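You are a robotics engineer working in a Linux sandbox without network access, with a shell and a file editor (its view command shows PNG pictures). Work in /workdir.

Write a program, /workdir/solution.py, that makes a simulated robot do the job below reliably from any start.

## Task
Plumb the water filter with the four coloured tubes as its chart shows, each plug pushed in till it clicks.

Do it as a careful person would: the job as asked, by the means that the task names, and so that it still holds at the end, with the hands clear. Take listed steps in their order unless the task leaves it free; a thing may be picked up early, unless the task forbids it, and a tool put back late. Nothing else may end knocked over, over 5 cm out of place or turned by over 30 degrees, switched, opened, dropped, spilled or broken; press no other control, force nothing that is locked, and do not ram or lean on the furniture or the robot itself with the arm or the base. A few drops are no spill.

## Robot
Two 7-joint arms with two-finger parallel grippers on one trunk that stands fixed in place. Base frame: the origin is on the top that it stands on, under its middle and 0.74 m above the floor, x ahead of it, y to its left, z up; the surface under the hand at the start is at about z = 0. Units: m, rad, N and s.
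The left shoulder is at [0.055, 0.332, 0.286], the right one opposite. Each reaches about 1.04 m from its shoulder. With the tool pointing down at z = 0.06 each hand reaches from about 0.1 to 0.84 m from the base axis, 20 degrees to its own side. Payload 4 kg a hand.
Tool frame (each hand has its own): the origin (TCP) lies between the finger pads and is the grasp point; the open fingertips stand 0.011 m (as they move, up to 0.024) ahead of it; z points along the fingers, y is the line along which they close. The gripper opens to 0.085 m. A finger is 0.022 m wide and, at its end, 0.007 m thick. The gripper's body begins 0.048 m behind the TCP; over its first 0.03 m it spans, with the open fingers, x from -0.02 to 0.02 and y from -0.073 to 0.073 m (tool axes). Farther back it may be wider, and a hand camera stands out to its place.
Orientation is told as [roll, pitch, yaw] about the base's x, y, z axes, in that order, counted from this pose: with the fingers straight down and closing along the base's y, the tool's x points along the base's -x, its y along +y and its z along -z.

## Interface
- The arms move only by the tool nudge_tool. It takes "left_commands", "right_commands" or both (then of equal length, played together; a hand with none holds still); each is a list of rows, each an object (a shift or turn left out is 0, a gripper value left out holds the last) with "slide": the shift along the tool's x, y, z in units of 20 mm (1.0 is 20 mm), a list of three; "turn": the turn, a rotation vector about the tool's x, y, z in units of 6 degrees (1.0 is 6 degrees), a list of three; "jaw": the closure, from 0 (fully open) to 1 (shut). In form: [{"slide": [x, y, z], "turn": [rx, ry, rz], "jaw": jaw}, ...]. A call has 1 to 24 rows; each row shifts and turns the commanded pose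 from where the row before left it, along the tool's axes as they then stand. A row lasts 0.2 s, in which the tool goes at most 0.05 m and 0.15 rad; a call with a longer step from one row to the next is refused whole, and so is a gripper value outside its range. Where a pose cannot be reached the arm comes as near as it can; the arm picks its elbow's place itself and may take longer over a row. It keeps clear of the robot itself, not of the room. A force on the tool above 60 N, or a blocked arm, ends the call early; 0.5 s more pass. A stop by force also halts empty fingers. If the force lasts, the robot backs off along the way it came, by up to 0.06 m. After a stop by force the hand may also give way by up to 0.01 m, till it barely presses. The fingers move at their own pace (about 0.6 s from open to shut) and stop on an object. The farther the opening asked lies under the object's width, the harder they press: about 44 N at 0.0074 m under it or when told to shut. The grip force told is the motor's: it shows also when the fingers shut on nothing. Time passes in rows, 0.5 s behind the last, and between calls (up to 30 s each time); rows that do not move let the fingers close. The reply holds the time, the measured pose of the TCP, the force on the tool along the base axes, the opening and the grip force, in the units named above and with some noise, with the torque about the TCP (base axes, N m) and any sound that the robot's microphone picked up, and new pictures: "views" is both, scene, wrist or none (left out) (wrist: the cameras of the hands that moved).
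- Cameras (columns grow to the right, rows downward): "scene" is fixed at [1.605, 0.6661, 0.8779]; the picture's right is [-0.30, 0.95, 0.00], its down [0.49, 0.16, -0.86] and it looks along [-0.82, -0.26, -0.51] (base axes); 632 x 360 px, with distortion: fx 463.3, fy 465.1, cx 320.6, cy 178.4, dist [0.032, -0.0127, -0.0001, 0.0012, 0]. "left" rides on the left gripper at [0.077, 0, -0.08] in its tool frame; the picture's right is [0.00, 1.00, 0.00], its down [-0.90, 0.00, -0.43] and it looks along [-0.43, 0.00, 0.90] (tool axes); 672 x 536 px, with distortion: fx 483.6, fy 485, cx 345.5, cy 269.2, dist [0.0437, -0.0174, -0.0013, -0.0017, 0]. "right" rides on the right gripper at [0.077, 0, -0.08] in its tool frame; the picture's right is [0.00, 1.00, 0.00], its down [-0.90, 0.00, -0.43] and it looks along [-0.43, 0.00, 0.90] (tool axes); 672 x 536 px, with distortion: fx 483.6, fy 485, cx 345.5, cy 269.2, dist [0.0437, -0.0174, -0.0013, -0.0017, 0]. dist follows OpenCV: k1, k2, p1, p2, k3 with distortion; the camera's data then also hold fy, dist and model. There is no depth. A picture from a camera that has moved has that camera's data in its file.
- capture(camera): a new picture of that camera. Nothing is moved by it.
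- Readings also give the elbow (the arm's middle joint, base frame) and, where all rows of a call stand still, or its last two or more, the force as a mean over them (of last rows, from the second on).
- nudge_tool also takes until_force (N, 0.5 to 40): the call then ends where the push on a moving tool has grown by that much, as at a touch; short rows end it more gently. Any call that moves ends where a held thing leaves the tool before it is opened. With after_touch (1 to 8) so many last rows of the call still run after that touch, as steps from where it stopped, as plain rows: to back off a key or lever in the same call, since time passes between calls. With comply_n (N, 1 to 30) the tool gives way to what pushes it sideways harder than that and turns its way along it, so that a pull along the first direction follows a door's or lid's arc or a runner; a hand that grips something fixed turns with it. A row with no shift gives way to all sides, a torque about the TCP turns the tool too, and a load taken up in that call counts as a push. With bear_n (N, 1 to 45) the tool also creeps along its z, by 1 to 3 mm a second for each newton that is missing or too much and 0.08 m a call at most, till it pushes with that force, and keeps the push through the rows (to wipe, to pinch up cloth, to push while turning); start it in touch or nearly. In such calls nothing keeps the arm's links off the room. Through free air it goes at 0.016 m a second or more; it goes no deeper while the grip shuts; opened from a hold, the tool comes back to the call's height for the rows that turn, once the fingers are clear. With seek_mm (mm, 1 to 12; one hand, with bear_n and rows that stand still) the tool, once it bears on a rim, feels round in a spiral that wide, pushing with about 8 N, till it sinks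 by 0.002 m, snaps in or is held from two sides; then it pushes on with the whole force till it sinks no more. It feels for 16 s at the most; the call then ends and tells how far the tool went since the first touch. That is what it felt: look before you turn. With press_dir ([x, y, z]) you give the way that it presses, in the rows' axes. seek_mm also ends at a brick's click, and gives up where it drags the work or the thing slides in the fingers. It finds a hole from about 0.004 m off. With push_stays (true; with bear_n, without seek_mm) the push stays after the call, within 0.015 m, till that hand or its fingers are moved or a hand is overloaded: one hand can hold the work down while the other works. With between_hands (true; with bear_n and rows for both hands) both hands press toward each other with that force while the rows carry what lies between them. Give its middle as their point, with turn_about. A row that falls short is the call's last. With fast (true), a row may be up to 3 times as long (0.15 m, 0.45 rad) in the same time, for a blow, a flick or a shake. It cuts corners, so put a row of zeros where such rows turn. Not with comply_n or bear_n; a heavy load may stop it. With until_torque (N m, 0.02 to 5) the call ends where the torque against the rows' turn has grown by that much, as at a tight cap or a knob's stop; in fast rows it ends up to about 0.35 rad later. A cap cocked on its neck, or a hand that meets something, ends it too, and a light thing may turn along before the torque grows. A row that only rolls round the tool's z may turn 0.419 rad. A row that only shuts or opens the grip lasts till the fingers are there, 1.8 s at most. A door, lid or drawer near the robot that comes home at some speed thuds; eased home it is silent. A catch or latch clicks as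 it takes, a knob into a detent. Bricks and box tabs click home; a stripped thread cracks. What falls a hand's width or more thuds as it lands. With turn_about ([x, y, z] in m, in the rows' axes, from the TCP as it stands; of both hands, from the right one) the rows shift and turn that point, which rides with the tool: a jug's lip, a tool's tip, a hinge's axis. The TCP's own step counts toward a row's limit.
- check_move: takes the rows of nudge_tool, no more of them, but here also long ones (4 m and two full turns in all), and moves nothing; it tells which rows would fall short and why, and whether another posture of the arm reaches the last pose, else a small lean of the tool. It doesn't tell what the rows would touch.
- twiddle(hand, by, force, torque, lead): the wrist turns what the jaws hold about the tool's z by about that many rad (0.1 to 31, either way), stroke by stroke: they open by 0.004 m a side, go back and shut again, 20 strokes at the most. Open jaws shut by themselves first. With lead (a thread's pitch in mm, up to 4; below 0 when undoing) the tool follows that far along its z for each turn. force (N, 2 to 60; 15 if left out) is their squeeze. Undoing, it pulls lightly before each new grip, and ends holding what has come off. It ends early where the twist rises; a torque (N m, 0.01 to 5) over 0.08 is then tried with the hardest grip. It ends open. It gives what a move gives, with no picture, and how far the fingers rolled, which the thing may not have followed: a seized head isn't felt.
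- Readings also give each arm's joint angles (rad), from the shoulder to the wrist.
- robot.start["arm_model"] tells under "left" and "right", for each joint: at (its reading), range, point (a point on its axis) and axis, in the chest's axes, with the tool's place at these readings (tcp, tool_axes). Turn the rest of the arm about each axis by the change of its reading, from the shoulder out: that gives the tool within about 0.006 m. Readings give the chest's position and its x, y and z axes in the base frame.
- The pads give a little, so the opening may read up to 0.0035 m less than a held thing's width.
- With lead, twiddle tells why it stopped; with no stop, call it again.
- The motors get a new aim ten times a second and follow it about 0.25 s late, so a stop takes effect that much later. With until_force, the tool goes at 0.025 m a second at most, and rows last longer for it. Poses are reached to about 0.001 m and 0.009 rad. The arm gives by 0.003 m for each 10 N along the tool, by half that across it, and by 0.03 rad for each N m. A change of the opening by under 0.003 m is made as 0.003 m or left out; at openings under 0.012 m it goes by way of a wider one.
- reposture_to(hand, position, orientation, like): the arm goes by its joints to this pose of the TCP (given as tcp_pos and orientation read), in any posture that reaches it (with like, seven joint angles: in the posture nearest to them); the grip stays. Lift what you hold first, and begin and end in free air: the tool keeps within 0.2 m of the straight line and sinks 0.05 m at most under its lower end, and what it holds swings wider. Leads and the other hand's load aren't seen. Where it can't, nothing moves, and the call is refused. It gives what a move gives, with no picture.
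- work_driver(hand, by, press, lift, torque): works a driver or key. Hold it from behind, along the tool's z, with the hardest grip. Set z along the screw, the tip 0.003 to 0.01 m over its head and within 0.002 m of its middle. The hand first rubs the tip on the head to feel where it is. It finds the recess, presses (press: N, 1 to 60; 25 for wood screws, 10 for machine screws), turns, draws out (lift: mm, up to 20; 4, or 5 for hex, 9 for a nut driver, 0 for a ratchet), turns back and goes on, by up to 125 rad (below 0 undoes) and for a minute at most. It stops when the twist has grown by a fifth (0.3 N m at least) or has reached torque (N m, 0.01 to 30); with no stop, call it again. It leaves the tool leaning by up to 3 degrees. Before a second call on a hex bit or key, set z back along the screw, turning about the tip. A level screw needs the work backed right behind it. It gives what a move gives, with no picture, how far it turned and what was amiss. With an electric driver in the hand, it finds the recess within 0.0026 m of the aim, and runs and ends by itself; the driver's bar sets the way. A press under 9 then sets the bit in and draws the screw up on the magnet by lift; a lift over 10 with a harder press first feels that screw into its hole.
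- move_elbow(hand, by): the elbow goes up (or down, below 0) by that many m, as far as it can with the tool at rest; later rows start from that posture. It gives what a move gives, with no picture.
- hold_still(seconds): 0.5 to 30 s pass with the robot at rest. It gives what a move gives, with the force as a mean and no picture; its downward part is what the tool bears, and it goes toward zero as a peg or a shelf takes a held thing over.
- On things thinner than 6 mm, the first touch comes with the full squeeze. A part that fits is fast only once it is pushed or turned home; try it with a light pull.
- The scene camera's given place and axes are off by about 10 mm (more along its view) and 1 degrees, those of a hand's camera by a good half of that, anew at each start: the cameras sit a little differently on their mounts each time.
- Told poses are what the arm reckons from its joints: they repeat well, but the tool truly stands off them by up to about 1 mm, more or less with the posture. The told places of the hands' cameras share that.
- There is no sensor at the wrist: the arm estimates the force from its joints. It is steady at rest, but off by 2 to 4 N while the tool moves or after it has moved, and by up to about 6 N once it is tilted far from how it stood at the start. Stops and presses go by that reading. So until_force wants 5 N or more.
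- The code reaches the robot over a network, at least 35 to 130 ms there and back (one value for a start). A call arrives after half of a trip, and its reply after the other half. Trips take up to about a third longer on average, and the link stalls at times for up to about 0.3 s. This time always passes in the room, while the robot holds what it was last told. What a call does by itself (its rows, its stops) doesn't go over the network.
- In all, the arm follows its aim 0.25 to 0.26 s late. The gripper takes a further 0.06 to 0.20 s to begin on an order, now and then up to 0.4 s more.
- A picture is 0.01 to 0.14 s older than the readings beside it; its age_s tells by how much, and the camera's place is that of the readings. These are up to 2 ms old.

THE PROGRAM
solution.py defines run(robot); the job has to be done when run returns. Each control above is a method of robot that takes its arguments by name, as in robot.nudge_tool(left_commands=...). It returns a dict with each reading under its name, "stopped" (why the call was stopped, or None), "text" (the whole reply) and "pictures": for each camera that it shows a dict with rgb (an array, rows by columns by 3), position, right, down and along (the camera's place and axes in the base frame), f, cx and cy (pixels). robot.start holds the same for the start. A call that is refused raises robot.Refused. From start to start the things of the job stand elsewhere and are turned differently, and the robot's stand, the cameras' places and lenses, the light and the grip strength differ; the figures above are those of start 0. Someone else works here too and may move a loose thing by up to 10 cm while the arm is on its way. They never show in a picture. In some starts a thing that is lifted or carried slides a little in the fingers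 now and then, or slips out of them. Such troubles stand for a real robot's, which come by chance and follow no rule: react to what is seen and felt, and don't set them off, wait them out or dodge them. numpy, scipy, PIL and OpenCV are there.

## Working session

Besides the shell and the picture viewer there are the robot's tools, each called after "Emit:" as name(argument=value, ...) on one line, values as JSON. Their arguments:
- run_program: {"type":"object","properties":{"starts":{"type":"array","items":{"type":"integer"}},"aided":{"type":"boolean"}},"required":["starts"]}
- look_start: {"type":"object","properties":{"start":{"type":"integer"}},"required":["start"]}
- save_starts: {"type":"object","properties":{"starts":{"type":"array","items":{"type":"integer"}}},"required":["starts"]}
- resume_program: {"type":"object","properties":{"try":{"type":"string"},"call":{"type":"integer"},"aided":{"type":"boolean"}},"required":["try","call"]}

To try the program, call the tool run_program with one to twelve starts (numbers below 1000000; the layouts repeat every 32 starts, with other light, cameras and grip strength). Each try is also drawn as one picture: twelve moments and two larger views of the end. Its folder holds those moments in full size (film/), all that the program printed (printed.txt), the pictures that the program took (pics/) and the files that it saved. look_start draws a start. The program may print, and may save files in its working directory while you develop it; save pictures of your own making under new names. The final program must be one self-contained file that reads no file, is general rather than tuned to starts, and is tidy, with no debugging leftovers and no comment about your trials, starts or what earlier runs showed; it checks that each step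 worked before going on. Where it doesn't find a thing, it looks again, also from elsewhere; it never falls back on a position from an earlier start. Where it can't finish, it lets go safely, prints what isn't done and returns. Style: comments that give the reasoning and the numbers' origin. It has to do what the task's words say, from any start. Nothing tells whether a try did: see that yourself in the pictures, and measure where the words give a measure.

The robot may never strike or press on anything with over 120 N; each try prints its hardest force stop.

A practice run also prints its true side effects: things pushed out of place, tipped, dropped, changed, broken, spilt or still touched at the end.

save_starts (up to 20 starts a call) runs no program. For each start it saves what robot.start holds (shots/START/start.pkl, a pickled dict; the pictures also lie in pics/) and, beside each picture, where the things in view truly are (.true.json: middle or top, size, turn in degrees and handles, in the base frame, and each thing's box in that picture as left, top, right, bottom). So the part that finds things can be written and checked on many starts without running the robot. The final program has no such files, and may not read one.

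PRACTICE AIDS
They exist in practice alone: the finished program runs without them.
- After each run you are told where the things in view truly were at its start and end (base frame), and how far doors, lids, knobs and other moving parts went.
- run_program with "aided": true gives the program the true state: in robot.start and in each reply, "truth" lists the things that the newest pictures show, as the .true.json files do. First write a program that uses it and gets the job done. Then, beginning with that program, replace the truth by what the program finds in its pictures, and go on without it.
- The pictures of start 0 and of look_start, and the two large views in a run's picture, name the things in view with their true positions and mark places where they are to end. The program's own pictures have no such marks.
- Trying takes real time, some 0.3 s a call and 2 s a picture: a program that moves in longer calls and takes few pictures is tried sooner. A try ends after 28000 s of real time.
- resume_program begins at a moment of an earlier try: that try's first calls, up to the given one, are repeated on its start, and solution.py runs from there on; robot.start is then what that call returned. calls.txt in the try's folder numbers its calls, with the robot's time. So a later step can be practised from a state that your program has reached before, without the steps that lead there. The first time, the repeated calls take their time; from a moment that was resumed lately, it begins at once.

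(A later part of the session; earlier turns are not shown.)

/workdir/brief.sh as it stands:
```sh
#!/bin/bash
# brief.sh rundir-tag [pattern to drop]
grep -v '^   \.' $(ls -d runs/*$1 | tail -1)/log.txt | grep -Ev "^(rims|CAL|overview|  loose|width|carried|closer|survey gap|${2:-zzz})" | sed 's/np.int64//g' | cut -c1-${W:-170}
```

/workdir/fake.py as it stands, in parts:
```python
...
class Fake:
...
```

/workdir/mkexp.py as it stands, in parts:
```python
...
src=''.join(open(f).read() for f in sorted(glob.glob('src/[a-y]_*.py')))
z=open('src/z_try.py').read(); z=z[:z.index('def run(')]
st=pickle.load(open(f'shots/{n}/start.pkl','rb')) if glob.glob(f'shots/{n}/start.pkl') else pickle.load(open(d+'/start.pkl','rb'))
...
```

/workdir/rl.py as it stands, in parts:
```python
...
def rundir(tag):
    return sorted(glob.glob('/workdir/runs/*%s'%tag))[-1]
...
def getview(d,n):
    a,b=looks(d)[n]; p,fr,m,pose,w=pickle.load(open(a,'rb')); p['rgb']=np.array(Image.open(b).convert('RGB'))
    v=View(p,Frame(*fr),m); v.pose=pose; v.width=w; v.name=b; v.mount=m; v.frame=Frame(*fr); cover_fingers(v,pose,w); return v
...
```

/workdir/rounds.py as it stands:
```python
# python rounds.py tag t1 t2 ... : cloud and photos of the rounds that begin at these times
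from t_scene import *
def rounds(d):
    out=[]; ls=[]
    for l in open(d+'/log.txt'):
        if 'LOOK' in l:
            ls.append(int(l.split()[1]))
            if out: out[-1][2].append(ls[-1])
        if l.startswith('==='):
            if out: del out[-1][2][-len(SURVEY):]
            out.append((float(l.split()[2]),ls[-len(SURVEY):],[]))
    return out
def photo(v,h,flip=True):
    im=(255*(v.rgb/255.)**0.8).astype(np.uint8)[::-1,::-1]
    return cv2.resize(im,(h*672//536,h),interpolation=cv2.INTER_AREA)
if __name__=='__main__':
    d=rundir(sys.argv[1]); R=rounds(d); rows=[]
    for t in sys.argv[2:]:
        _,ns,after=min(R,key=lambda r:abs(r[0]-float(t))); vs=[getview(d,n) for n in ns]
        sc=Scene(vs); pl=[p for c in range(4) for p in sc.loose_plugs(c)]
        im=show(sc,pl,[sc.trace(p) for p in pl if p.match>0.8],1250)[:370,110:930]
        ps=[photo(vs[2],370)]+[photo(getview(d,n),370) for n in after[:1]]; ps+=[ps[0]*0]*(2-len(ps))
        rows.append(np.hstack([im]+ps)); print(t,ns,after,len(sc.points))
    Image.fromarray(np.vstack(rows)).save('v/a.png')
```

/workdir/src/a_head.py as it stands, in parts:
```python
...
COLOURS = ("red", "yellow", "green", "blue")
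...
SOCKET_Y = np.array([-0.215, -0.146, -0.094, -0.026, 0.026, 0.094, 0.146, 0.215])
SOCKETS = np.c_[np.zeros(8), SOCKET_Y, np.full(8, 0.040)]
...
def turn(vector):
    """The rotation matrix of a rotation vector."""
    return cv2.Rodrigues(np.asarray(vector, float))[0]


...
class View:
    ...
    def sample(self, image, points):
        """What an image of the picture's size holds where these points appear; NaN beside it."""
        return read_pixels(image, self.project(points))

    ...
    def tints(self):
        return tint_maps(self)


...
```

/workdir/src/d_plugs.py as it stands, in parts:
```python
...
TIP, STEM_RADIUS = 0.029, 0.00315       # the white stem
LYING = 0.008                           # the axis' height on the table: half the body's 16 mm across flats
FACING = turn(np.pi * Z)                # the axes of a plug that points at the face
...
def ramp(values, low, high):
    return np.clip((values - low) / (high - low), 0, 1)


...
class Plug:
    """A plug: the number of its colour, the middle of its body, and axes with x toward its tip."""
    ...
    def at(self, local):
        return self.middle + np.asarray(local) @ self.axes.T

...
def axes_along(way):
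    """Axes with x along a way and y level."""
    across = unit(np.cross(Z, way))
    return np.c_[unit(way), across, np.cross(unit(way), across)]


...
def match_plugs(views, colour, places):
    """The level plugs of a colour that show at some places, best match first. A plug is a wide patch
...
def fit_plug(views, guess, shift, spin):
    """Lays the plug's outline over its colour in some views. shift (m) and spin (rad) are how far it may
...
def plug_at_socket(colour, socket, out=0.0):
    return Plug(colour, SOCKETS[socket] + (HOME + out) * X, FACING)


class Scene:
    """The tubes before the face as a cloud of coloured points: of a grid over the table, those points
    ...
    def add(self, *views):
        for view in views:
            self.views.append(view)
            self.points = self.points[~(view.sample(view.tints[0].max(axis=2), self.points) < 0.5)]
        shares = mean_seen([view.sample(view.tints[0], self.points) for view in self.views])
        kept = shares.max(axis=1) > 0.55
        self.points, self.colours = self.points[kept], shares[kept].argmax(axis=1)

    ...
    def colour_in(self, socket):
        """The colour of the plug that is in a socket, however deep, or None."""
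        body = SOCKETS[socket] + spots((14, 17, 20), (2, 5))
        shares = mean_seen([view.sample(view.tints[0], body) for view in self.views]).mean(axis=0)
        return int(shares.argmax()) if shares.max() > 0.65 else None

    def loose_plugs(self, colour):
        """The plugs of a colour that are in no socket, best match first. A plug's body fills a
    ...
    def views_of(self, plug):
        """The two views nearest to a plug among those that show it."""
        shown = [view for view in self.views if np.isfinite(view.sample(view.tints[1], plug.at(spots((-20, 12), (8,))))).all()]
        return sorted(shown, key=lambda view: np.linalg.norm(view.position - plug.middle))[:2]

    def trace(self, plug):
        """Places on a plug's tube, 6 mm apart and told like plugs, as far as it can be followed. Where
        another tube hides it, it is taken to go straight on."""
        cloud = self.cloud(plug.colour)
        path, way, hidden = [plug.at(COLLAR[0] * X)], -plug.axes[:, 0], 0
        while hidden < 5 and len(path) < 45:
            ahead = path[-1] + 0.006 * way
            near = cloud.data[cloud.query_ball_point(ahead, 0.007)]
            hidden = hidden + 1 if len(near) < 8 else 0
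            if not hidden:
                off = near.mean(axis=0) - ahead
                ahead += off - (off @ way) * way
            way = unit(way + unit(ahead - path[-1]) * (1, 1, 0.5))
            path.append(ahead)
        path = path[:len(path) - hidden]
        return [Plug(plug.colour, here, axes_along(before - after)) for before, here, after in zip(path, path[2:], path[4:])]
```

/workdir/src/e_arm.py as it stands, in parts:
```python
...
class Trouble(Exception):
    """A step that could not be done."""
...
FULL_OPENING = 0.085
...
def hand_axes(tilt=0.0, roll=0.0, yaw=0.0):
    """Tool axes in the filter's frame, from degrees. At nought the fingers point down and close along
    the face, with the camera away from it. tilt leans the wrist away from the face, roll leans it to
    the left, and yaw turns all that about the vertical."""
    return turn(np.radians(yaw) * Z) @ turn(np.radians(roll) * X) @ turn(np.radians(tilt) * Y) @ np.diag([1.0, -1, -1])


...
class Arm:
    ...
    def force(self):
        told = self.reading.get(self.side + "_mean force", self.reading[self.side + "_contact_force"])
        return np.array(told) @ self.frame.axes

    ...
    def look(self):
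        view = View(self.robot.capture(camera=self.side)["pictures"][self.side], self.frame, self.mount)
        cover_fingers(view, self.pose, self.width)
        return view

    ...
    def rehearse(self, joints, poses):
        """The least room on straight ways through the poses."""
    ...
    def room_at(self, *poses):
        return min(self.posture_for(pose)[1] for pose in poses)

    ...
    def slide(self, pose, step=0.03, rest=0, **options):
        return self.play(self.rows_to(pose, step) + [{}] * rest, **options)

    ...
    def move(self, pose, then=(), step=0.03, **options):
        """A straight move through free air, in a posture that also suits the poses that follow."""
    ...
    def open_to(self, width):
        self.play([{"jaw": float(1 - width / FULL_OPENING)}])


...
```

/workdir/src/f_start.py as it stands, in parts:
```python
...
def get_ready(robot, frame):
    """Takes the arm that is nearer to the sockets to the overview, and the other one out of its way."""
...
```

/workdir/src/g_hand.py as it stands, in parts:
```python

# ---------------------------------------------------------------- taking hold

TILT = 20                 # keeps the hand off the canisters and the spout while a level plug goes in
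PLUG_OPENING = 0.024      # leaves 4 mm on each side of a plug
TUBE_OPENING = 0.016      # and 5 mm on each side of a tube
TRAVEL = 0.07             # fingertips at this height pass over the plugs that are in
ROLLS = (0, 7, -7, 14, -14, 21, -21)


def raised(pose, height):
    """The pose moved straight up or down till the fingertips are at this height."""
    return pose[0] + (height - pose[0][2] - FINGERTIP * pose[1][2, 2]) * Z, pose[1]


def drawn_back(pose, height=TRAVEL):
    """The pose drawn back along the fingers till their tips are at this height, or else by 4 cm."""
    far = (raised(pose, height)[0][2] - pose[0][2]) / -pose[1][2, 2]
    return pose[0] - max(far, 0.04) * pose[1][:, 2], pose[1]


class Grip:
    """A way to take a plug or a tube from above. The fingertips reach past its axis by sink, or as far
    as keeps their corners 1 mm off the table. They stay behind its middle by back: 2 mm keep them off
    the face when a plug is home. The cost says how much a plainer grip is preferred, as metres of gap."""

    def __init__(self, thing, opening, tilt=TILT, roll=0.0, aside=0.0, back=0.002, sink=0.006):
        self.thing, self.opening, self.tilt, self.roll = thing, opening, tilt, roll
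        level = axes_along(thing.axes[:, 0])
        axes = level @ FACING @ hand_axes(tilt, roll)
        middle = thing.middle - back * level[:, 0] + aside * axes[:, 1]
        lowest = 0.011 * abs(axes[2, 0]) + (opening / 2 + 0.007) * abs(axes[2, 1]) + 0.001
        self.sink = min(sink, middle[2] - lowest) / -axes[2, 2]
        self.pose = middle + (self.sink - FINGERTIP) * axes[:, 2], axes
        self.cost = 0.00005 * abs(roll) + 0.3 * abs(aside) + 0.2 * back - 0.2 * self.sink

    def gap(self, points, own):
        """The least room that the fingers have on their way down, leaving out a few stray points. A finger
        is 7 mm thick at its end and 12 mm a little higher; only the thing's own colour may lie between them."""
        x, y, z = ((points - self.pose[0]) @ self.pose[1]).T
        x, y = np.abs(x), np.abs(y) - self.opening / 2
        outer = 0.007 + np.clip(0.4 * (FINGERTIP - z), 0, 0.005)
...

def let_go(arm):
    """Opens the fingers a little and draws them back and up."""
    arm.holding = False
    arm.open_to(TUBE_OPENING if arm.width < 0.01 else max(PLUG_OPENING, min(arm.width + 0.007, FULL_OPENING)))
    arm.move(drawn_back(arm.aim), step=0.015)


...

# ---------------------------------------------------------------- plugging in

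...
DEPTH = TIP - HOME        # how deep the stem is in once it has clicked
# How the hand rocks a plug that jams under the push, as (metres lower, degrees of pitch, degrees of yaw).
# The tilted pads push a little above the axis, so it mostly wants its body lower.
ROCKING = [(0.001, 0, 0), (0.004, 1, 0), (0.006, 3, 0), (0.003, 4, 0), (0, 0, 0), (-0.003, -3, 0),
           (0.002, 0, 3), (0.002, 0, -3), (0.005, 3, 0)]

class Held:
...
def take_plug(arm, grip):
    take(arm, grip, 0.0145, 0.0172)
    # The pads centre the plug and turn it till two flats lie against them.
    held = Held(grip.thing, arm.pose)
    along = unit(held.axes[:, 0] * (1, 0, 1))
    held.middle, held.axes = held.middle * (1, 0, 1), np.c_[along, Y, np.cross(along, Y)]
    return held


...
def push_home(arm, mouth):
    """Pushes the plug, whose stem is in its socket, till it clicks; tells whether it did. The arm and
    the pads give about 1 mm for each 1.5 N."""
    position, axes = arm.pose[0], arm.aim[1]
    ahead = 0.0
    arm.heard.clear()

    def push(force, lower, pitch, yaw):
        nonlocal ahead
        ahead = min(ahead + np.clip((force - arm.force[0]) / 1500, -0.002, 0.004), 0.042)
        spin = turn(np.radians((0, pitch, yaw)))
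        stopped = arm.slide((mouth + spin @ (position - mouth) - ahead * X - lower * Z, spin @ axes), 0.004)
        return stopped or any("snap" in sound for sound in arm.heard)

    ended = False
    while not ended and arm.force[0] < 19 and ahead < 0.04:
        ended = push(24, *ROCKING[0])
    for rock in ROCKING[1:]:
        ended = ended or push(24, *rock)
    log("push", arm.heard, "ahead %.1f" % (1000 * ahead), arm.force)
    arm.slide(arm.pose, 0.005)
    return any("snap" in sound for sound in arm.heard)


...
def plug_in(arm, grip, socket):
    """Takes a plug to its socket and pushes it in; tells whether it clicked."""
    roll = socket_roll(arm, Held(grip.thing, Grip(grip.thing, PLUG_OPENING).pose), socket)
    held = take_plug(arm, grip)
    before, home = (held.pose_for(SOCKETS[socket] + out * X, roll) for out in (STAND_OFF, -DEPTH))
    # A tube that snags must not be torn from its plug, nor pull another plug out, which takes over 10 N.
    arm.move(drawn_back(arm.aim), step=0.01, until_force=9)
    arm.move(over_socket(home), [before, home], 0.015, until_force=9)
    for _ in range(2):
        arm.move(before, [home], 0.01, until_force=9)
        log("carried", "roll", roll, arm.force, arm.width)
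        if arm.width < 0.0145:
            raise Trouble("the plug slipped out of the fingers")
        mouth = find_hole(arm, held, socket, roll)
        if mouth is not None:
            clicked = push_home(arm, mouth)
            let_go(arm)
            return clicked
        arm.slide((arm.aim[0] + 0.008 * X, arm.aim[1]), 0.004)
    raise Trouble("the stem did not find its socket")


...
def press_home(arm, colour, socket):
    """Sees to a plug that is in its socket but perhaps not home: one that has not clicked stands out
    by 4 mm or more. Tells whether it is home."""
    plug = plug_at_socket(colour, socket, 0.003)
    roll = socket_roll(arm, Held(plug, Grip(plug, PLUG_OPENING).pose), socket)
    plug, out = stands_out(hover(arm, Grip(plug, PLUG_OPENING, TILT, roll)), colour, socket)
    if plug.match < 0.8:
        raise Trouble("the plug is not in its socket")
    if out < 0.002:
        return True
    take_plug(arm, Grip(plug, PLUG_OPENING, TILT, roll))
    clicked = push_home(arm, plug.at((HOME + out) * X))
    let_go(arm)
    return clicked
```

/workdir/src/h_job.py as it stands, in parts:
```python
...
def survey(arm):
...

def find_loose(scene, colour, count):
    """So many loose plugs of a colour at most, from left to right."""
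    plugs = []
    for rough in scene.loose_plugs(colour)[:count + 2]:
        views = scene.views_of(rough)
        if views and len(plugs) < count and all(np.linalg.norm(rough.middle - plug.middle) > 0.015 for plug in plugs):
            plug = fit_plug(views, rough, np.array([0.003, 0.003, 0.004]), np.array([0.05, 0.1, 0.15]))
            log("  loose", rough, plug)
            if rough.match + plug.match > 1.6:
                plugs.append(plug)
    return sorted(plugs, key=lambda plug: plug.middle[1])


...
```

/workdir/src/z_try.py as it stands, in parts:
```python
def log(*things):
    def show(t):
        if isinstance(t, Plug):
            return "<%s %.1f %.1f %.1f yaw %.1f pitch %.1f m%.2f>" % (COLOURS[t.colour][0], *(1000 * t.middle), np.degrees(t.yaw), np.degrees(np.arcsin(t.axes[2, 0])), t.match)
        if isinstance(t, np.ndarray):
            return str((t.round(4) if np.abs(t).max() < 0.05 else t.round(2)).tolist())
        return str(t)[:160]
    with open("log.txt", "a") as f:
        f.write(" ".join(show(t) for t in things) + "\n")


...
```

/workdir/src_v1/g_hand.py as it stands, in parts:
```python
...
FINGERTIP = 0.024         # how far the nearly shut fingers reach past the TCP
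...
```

```bash
cd /workdir && python - <<'E'
p='/workdir/src/g_hand.py'; s=open(p).read()
head='''

# ---------------------------------------------------------------- taking hold

TILT = 20                 # keeps the hand off the canisters and the spout while a level plug goes in
PLUG_SIZE, TUBE_SIZE = 0.016, 0.006
TRAVEL = 0.07             # fingertips at this height pass over the plugs that are in
ROLLS = (0, 7, -7, 14, -14, 21, -21)


def raised(pose, height):
    """The pose moved straight up or down till the fingertips are at this height."""
    return pose[0] + (height - pose[0][2] - FINGERTIP * pose[1][2, 2]) * Z, pose[1]


def drawn_back(pose):
    """The pose drawn back along the fingers till their tips are at travelling height, by 4 cm at least."""
    far = (raised(pose, TRAVEL)[0][2] - pose[0][2]) / -pose[1][2, 2]
    return pose[0] - max(far, 0.04) * pose[1][:, 2], pose[1]


class Grip:
    """A way to take a plug or a tube from above, with the fingers 8 mm wider than it. Their tips reach
    past its axis by sink, or as far as keeps their corners 1 mm off the table. They stay behind its
    middle by back: 2 mm keep them off the face when a plug is home. The cost says how much a plainer
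    grip is preferred, in metres of gap."""

    def __init__(self, thing, size=PLUG_SIZE, tilt=TILT, roll=0.0, aside=0.0, back=0.002, sink=0.006, flip=False):
        self.thing, self.size, self.opening, self.lean = thing, size, size + 0.008, (tilt, roll, flip)
        level = axes_along(thing.axes[:, 0])
        axes = level @ hand_axes(tilt, roll, 0 if flip else 180)
        middle = thing.middle - back * level[:, 0] + aside * axes[:, 1]
        corner = 0.011 * abs(axes[2, 0]) + (self.opening / 2 + 0.007) * abs(axes[2, 1])
        drop = min(sink, middle[2] - corner - 0.001)
        self.sink, self.lowest = drop / -axes[2, 2], middle[2] - drop - corner
        self.pose = middle + (self.sink - FINGERTIP) * axes[:, 2], axes
        self.cost = 0.00005 * abs(roll) + 0.3 * abs(aside) + 0.2 * abs(back) - 0.2 * self.sink - 0.6 * min(self.sink, 0.001)

    def gap(self, points, own):
        """The least room that the fingers have on their way down, leaving out a few stray points. A finger
        is 7 mm thick at its end and 12 mm a little higher; only the thing's own colour may lie between them."""
        x, y, z = ((points - self.pose[0]) @ self.pose[1]).T
        x, y = np.abs(x), np.abs(y) - self.opening / 2
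        outer = 0.007 + np.clip(0.4 * (FINGERTIP - z), 0, 0.005)
        gaps = np.max([x - 0.011, y - outer, z - FINGERTIP, np.where(own, -y, -1.0)], axis=0)
        if self.lowest > TUBE_SIZE - 0.0005:
            # The tips pass over tubes on the table, though the cloud shows these up to 12 mm high.
            gaps = gaps[points[:, 2] > 0.012]
        corners = self.pose[0] + [(a, b, FINGERTIP) for a in (-0.011, 0.011) for b in (-0.02, 0.02)] @ self.pose[1].T
        return min(np.sort(np.r_[gaps, np.ones(6)])[5], corners[:, 0].min() + 0.002)


def plug_grips(plug):
    """Grips that can take a plug into its socket."""
    return [Grip(plug, PLUG_SIZE, TILT, roll, aside, back, sink) for roll in ROLLS
            for aside in (0.0, 0.0015, -0.0015) for back in (0.002, 0.005) for sink in (0.006, 0.002, -0.0016)]


def handles(scene, plug):
    """Grips that can move a plug: on itself or on its tube, the nearer the better, from either side."""
    leans = [(tilt, roll, flip) for tilt, roll in ((0, 0), (18, 0), (-18, 0), (0, 12), (0, -12)) for flip in (False, True)]
    grips = [Grip(plug, PLUG_SIZE, tilt, roll, 0.0, back, sink, flip) for tilt, roll, flip in leans
             for back in (0.0, 0.007, -0.007) for sink in (0.004, 0.001) if plug.match > 0.8]
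    for number, place in enumerate(scene.trace(plug)):
        for tilt, roll, flip in leans:
            grips.append(Grip(place, TUBE_SIZE, tilt, roll, back=0.0, flip=flip))
            grips[-1].cost += 0.0005 + 0.00015 * number + 0.00004 * abs(tilt)
    for grip in grips:
        grip.cost += 0.001 * (grip.pose[1][0, 0] < 0.2)
    return grips


def best_grip(arm, scene, grips):
    """The grip within the arm's reach that has the best gap (3 mm is plenty) for its cost, and that gap."""
    rated = []
    for thing, group in itertools.groupby(grips, lambda grip: grip.thing):
        near = np.linalg.norm(scene.points[:, :2] - thing.middle[:2], axis=1) < 0.06
        points, last = scene.points[near], scene.views[-1]
        # A point that the latest view shows in the thing's colour is part of it or lies under it.
        own = (scene.colours[near] == thing.colour) | (last.sample(last.tints[0], points)[:, thing.colour] > 0.5)
        rated += [(grip, grip.gap(points, own)) for grip in group if grip.sink > -0.002]

    def worth_of(grip, gap):
        return min(gap, 0.003, 3 * gap) - grip.cost

    best, best_worth, rooms = (None, -1.0), -1.0, {}
    for grip, gap in sorted(rated, key=lambda r: -worth_of(*r)):
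        if worth_of(grip, gap) < best_worth or len(rooms) > 80:
            break
        if (grip.thing, grip.lean) not in rooms:
            rooms[grip.thing, grip.lean] = arm.room_at(grip.pose, drawn_back(grip.pose))
        room = rooms[grip.thing, grip.lean]
        worth = worth_of(grip, gap) - 0.2 * max(0.0, 0.015 - room)
        if room > 0.003 and worth > best_worth:
            best, best_worth = (grip, gap), worth
    return best


def hover(arm, grip):
    """Goes over a grip with the fingers ready, and gives the view from there."""
    arm.open_to(grip.opening)
    arm.move(drawn_back(grip.pose), [grip.pose])
    return arm.look()


def take(arm, grip):
    """Goes down to a grip and shuts the fingers, unless they have landed on something."""
    if abs(arm.width - grip.opening) > 0.003:
        arm.open_to(grip.opening)
    arm.move(drawn_back(grip.pose), [grip.pose])
    if arm.rehearse(arm.joints, [grip.pose]) < -0.005:
        raise Trouble("no clear way for the arm")
    arm.slide(grip.pose, 0.005, until_force=8)
    short = (grip.pose[0] - arm.pose[0]) @ grip.pose[1][:, 2]
    log("down short %.1f" % (1000 * short), arm.force)
    if short > max(grip.sink, 0.0) + 0.002:
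        raise Trouble("the fingers landed on something")
    arm.open_to(0.0)
    log("width", arm.width)
    if not -0.003 < arm.width - grip.size < 0.0013:
        raise Trouble("the fingers missed")
    arm.holding = True


def let_go(arm):
    """Opens the fingers and draws them back. A bent tube springs round and would wedge in a narrow opening."""
    arm.open_to(min(arm.width + 0.008, FULL_OPENING) if not arm.holding else 0.034)
    arm.holding = False
    arm.move(drawn_back(arm.aim), step=0.015)


def set_down(arm):
    """Lowers what is held till it rests, clear of the face, and lets go of it."""
    if arm.holding:
        arm.slide((arm.aim[0] + max(0.0, 0.08 - arm.aim[0][0]) * X, arm.aim[1]), 0.005, until_force=8)
        arm.slide(raised(arm.aim, 0.009), 0.005, until_force=6)
    let_go(arm)


# ---------------------------------------------------------------- freeing a plug

def free_place(arm, scene, plug, grip, rest, margin):
    """Where to take a grip so that the plug comes to lie in the open, within reach and toward the face:
    the hand's pose, and whether the fingers can get there along the table. rest is the place that the
    tube's spring draws the plug to, or None."""
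    handle = grip.thing.middle
    riding = cKDTree([p[:2] for p in (plug.at(TIP * X), plug.middle, *(place.middle for place in scene.trace(plug)[:22]))])
    stays = (scene.colours != plug.colour) | (riding.query(scene.points[:, :2])[0] > 0.018)
    others = cKDTree(np.vstack([np.unique(scene.points[stays, :2], axis=0), (9.0, 9.0)]))

    def clearance(points):
        return np.minimum(others.query(points[..., :2])[0], points[..., 0] + 0.02).min(axis=-1)

    def over(values, limit):
        return np.maximum(values - limit, 0.0)

    shifts = np.mgrid[-0.14:0.141:0.01, -0.2:0.201:0.01, 0:1].reshape(3, -1).T
    way_is_free = clearance(handle + shifts[:, None] * np.linspace(0.15, 1, 12)[:, None]) > grip.size / 2 + 0.009
    hand_cost = np.linalg.norm(shifts, axis=1) + 0.04 * ~way_is_free + 8 * over(0.022, clearance((handle + shifts)[:, None]))
    # The plug follows a pull in full, but across the tube it lags: by 45 mm at 150 mm from the grip,
    # and like a beam's end with the cube of that length.
    lever = plug.middle - handle
    lag, along = 0.045 * (np.linalg.norm(lever) / 0.15) ** 3, plug.axes[:, 0]
    options = []
    for angle in np.radians(np.arange(-60, 61, 15)):
        moved = shifts + turn(angle * Z) @ lever - lever
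        across = moved - np.outer(moved @ along, along)
        moved -= across * np.minimum(1, lag / (np.linalg.norm(across, axis=1, keepdims=True) + 1e-6))
        middle, yaw = plug.middle + moved, plug.yaw + angle
        body = middle[:, None] + np.outer((-0.02, 0.0, 0.02), turn(angle * Z) @ along)
        astray = np.linalg.norm(middle[:, :2] - np.clip(middle[:, :2], (0.05, -0.24), (0.19, 0.15)), axis=1)
        cost = (hand_cost + 0.04 * abs(angle) + 0.1 * over(abs(yaw), 0.9) + 4 * astray + 8 * over(margin, clearance(body))
                + 8 * over(0.02, np.linalg.norm(moved, axis=1) + 0.03 * abs(angle)))
        if rest is not None:
            # Friction holds a plug no farther out than where it has been dragged to.
            strain = np.linalg.norm(middle - rest, axis=1) + 0.06 * abs(yaw)
            cost += 4 * over(strain, max(0.12, np.linalg.norm(plug.middle - rest) + 0.06 * abs(plug.yaw) - 0.02))
        options += [(cost[n], angle, n) for n in np.argsort(cost)[:12]]
    for cost, angle, n in sorted(options):
        spin = turn(angle * Z)
        pose = handle + shifts[n] + spin @ (grip.pose[0] - handle), spin @ grip.pose[1]
        if arm.room_at(pose, drawn_back(pose)) > 0.005:
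            log("free place", 1000 * shifts[n], round(np.degrees(angle)), "cost %.3f" % cost, way_is_free[n], "to", 1000 * (handle + shifts[n] + spin @ lever))
            return pose, way_is_free[n]
    raise Trouble("no free place for the plug")


def free_plug(arm, scene, plug, rest, margin):
    """Brings a plug that the fingers cannot get at into the open."""
    grip, gap = best_grip(arm, scene, handles(scene, plug))
    if grip is not None:
        scene.add(hover(arm, grip))
        grip, gap = best_grip(arm, scene, handles(scene, plug))
    if grip is None or gap < -0.004:
        raise Trouble("no room for the fingers on the tube")
    log("handle", grip.thing, grip.size, grip.lean, "sink %.1f gap %.1f" % (1000 * grip.sink, 1000 * gap))
    goal, along_table = free_place(arm, scene, plug, grip, rest, margin)
    take(arm, grip)
    for pose in grip.pose, goal:
        arm.move((pose[0] + 0.003 * Z, pose[1]) if along_table else raised(pose, TRAVEL - 0.01), step=0.01, until_force=9)
    arm.slide((goal[0] + 0.001 * Z, goal[1]), 0.005, until_force=6)
    let_go(arm)


'''
s=head+s[s.index("# ---------------------------------------------------------------- plugging in"):]
s=s.replace('''ROCKING = [(0.001, 0, 0), (0.004, 1, 0), (0.006, 3, 0), (0.003, 4, 0), (0, 0, 0), (-0.003, -3, 0),
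           (0.002, 0, 3), (0.002, 0, -3), (0.005, 3, 0)]''','''ROCKING = [(0.001, 0), (0.004, 1), (0.006, 3), (0.0, 0), (-0.003, -3)]''').replace("(metres lower, degrees of pitch, degrees of yaw)","(metres lower, degrees of pitch)").replace("def push(force, lower, pitch, yaw):","def push(lower, pitch):").replace("(force - arm.force[0])","(24 - arm.force[0])").replace("turn(np.radians((0, pitch, yaw)))","turn(np.radians(pitch) * Y)").replace("push(24, *","push(*")
s=s.replace("take(arm, grip, 0.0145, 0.0172)","take(arm, grip)")
s=s.replace("Grip(grip.thing, PLUG_OPENING).pose","Grip(grip.thing).pose").replace("Grip(plug, PLUG_OPENING).pose","Grip(plug).pose").replace("Grip(plug, PLUG_OPENING, TILT, roll)","Grip(plug, roll=roll)")
s=s.replace('''            let_go(arm)
            return clicked
        arm.slide''','''            let_go(arm)
            # A fresh grip takes the strain off a plug that has jammed.
            return clicked or press_home(arm, held.colour, socket)
        arm.slide''')
open(p,'w').write(s)

p='/workdir/src/h_job.py'; s=open(p).read()
s=s[:s.index("def find_loose")]+'''def find_loose(scene, colour, sockets):
    """The loose plugs of a tube, from left to right. If none shows, the tube is followed from its
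    plugged end, and its far end is taken for the plug."""
    plugged = [socket for socket in sockets if scene.colour_in(socket) == colour]
    plugs = []
    for rough in scene.loose_plugs(colour)[:4]:
        views = scene.views_of(rough)
        if views and len(plugs + plugged) < 2 and all(np.linalg.norm(rough.middle - plug.middle) > 0.015 for plug in plugs):
            plug = fit_plug(views, rough, np.array([0.003, 0.003, 0.004]), np.array([0.05, 0.1, 0.15]))
            log("  loose", rough, plug)
            if rough.match + plug.match > 1.6 and plug.middle[2] > 0:
                plugs.append(plug)
    if not plugs and len(plugged) == 1:
        plugs = [Plug(colour, end.middle, end.axes @ FACING) for end in scene.trace(plug_at_socket(colour, plugged[0]))[-1:]]
    return sorted(plugs, key=lambda plug: plug.middle[1])


def look_closer(arm, scene, plug, grip):
    """The plug as it shows from over a grip on it. The scene takes that view in."""
    view = hover(arm, grip)
    places = plug.middle + np.mgrid[-0.008:0.009:0.002, -0.008:0.009:0.002, 0:1].reshape(3, -1).T
    near = [found for found in match_plugs([view], plug.colour, places) if found.axes[:, 0] @ plug.axes[:, 0] > 0.8]
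    if not near:
        raise Trouble("the plug has moved")
    plug = fit_plug([view, *scene.views_of(plug)], plug, np.array([0.003, 0.003, 0.003]), np.array([0.05, 0.1, 0.1]))
    free = plug
    if plug.middle[2] < LYING + 0.002 and abs(plug.axes[2, 0]) < 0.08:
        # One that lies flat on the table is told best by the near view alone.
        flat = Plug(plug.colour, np.r_[plug.middle[:2], LYING], axes_along(plug.axes[:, 0] * (1, 1, 0)))
        plug = fit_plug([view], flat, np.array([0.002, 0.002, 0.0002]), np.array([0.05, 0.01, 0.1]))
    log("closer", near[0], free, plug)
    if plug.match < 0.75:
        raise Trouble("the plug has moved")
    scene.add(view)
    return plug


class Tube:
    """One of the four tubes: its two sockets, and how the work on it has gone since its last click."""

    def __init__(self, colour, chart):
        self.colour = colour
        self.sockets = [socket for socket, wanted in enumerate(chart) if wanted == colour]
        self.rounds = self.setbacks = 0
        left, right = SOCKET_Y[self.sockets]
        # Plugged in, it hovers over the table as half an ellipse, 0.185 deep.
        angles = np.linspace(0, np.pi, 60)
        self.loop = np.c_[0.185 * np.sin(angles), (left + right) / 2 + (right - left) / 2 * np.cos(angles)]

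    def choices(self, scene):
        """The steps that could come next, as (plug, socket, the places that the fingers will have to get at)."""
        plugs = find_loose(scene, self.colour, self.sockets)
        empty = [socket for socket in self.sockets if scene.colour_in(socket) is None]
        if len(empty) < 2:
            return [(plug, socket, [plug.middle[:2]]) for plug in plugs for socket in empty]
        steps = []
        for end, side in ((0, 1), (-1, -1)) if plugs else ():
            plug, socket = plugs[end], empty[end]
            # The other plug must stay on its own side, or the tube would cross itself. It is dragged
            # along to within 0.21 of the socket.
            apart = side * (plugs[-1 - end].middle[1] - SOCKET_Y[socket])
            if apart > 0.03:
                steps.append((plug, socket, [plug.middle[:2], (0.11, SOCKET_Y[socket] + side * np.clip(apart, 0.08, 0.21))]))
        return steps

    def rest(self, scene):
        """Where the loose plug would lie without friction, if the other is in: a tube springs back to a U 0.08 wide."""
        for socket, side in zip(self.sockets, (1, -1)):
            if scene.colour_in(socket) == self.colour:
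                return np.array([0.03, SOCKET_Y[socket] + 0.08 * side, LYING])
        return None


def next_step(arm, scene, tubes):
    """The tube, plug and socket to do next. A tube that is half done is finished first, as it sprawls
    over the others, and one that has given much trouble waits. Else the order is taken in which the
    finished loops come nearest to no place that the fingers have yet to get at."""
    done = [tube for tube in tubes if all(scene.colour_in(socket) == tube.colour for socket in tube.sockets)]
    choices = {tube: steps for tube in tubes if tube not in done and (steps := tube.choices(scene))}
    if not choices:
        raise Trouble("no loose plug shows")

    def hindrance(step, earlier):
        return sum(1 - ramp(np.linalg.norm(tube.loop - place, axis=1).min(), 0.02, 0.045)
                   for tube in (*done, *earlier) for place in step[2])

    def rank(tube, step):
        later = min(sum(min(hindrance(other, (tube, *order[:n])) for other in choices[order[n]]) for n in range(len(order)))
                    for order in itertools.permutations(set(choices) - {tube}))
        gap = best_grip(arm, scene, plug_grips(step[0]))[1]
        far = abs(step[0].middle[1] - SOCKET_Y[step[1]])
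        log("  rank", step[0], step[1], "now %.2f later %.2f gap %.1f" % (hindrance(step, ()), later, 1000 * gap))
        return hindrance(step, ()) + later + 1.5 * (1 - ramp(gap, -0.004, 0.001)) - 0.5 * far

    def urgency(tube):
        return tube.rounds // 4, tube.rest(scene) is None

    first = min(map(urgency, choices))
    tube, step = min(((tube, step) for tube in choices if urgency(tube) == first for step in choices[tube]), key=lambda c: rank(*c))
    return tube, step[0], step[1]


def fetch(arm, scene, tube, plug, socket):
    """Plugs in a loose plug, or else brings it to where that can be done. Tells whether it clicked."""
    if tube.setbacks < 2 and plug.match > 0:
        grip, gap = best_grip(arm, scene, plug_grips(plug))
        if grip is not None:
            plug = look_closer(arm, scene, plug, grip)
            grip, gap = best_grip(arm, scene, plug_grips(plug))
        # The cloud is a little fatter than the tubes, so when it takes long a tighter grip is worth a try.
        if grip is not None and gap > -0.0005 * min(tube.rounds, 6):
            log("grip", grip.lean, "sink %.1f gap %.1f" % (1000 * grip.sink, 1000 * gap))
            return plug_in(arm, grip, socket)
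        log("FREE gap %.1f" % (1000 * gap))
    tube.setbacks = 0
    free_plug(arm, scene, plug, tube.rest(scene), 0.03 + 0.003 * (tube.rounds % 4))
    return False


def plumb(arm, chart, home):
    """Looks at the table and does the next thing, till all plugs are in. home is the set of sockets
    whose plugs are known to have clicked and still show there."""
    tubes = [Tube(colour, chart) for colour in range(len(COLOURS))]
    for _ in range(36):
        scene = survey(arm)
        filled = {socket for socket, colour in enumerate(chart) if scene.colour_in(socket) == colour}
        home &= filled
        log("=== t", arm.reading["clock"], "filled", filled, "home", home if home != filled else "")
        if len(home) == len(SOCKETS):
            return
        tube, clicked = None, False
        try:
            if filled - home:
                socket = min(filled - home, key=lambda s: tubes[chart[s]].rounds)
                tube = tubes[chart[socket]]
                clicked = press_home(arm, tube.colour, socket)
            else:
                tube, plug, socket = next_step(arm, scene, tubes)
                log("next", plug, socket)
                clicked = fetch(arm, scene, tube, plug, socket)
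        except Trouble as trouble:
            log("TROUBLE", trouble)
            if tube:
                tube.setbacks += 1
            if arm.aim[0][2] < 0.15:
                set_down(arm)
        if clicked:
            home.add(socket)
            tube.rounds = tube.setbacks = 0
        elif tube:
            tube.rounds += 1
'''
open(p,'w').write(s)
p='/workdir/src/d_plugs.py'; s=open(p).read()
s=s.replace("len(path) < 45","len(path) < 70")
open(p,'w').write(s)
p='/workdir/src/g_hand.py'; s=open(p).read()
s=s.replace("enumerate(scene.trace(plug)):","enumerate(scene.trace(plug)[:40]):")
open(p,'w').write(s)
E
sed -i 's/|survey gap|/|  rank|/' brief.sh
cat > t_dec.py <<'E'
# offline decisions on a saved round
from rounds import *
import fake
exec(open('src/z_try.py').read().split('def spy')[0].replace('''    with open("log.txt", "a") as f:\n        f.write(''','    print(('). replace(' + "\\n")','))'),fake.__dict__)
def setup(tag,t):
    d=rundir(tag); _,ns,after=min(rounds(d),key=lambda r:abs(r[0]-float(t))); vs=[getview(d,n) for n in ns]
    r=Fake(int(tag.split('start')[-1])%32); r.st['text']=''; r.st['stopped']=None; r.frame=vs[0].frame
    arm=get_ready(r,r.frame); arm.doubt=0
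    return d,arm,Scene(vs),[getview(d,n) for n in after]
CHART=[0,1,2,0,1,2,3,3]
if __name__=='__main__':
  for t in sys.argv[2:]:
    d,arm,sc,after=setup(sys.argv[1],t); t0=time.time()
    tube,plug,socket=next_step(arm,sc,[Tube(c,CHART) for c in range(4)]); print('==>',t,P(plug),socket,'%.1f s'%(time.time()-t0))
    if after: sc.add(after[0])
    g,gap=best_grip(arm,sc,plug_grips(plug)); print('P1',g and (g.lean,g.sink),gap)
    if gap<0:
        g,gap=best_grip(arm,sc,handles(sc,plug)); print('P2',P(g.thing),g.size,g.lean,g.sink,gap); free_place(arm,sc,plug,g,tube.rest(sc),0.03); print('%.1f s'%(time.time()-t0))
E
python t_dec.py 018_start19 55 114 391 428 | grep -v loose
```

```text
  rank <r 99.7 25.5 8.3 yaw 2.5 pitch -0.6 m0.99> 0 now 0.00 later 3.00 gap 3.7
  rank <y 77.6 -187.7 7.6 yaw 3.4 pitch -0.3 m1.00> 4 now 0.00 later 3.49 gap 3.9
  rank <g 87.1 71.6 7.4 yaw -8.4 pitch -1.4 m1.00> 2 now 0.00 later 2.00 gap 2.6
  rank <b 86.3 -17.8 6.6 yaw 5.2 pitch -1.1 m1.00> 7 now 0.00 later 2.34 gap 4.2
==> 55 <g 87.1 71.6 7.4 yaw -8.4 pitch -1.4 m1.00> 2 4.1 s
P1 ((20, 0, False), np.float64(0.003073985803882998)) 0.0029848095224659418
  rank <b 121.6 0.3 9.9 yaw 62.9 pitch -1.6 m0.98> 6 now 0.00 later 2.34 gap -9.3
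==> 114 <b 121.6 0.3 9.9 yaw 62.9 pitch -1.6 m0.98> 6 3.4 s
P1 ((20, 7, False), np.float64(0.0021232301191026434)) -0.002598096777676164
P2 <b 121.6 0.3 9.9 yaw 62.9 pitch -1.6 m0.98> 0.016 (0, 0, False) 0.004001590958039395 0.0026359204512540705
free place [-30.0, -20.0, 0.0] -45 cost 0.067 True to [91.65, -19.69, 9.9]
3.7 s
  rank <r 114.0 29.6 8.3 yaw -59.6 pitch 0.9 m0.97> 3 now 0.96 later 0.34 gap -6.8
==> 391 <r 114.0 29.6 8.3 yaw -59.6 pitch 0.9 m0.97> 3 1.7 s
P1 ((20, -14, False), np.float64(-0.0016581319567327858)) -0.005117786966667662
P2 <r 194.1 -100.0 4.6 yaw -60.5 pitch -0.5 m0.00> 0.006 (0, 0, False) 0.0035109604049762115 0.0034838379818637345
free place [0.0, 0.0, 0.0] 45 cost 0.031 True to [45.84, -64.93, 8.29]
2.0 s
  rank <r 107.1 17.4 7.0 yaw -60.6 pitch -1.9 m0.93> 3 now 1.00 later 0.34 gap -10.9
==> 428 <r 107.1 17.4 7.0 yaw -60.6 pitch -1.9 m0.93> 3 1.4 s
P1 ((20, 0, False), np.float64(0.0027311056706418695)) -0.010728913724093863
P2 <r 187.8 -104.7 4.6 yaw -47.5 pitch 0.0 m0.00> 0.006 (0, 0, False) 0.003582137439881232 0.003836752334143241
free place [10.0, 0.0, 0.0] 45 cost 0.041 True to [54.47, -75.45, 6.96]
1.7 s
```

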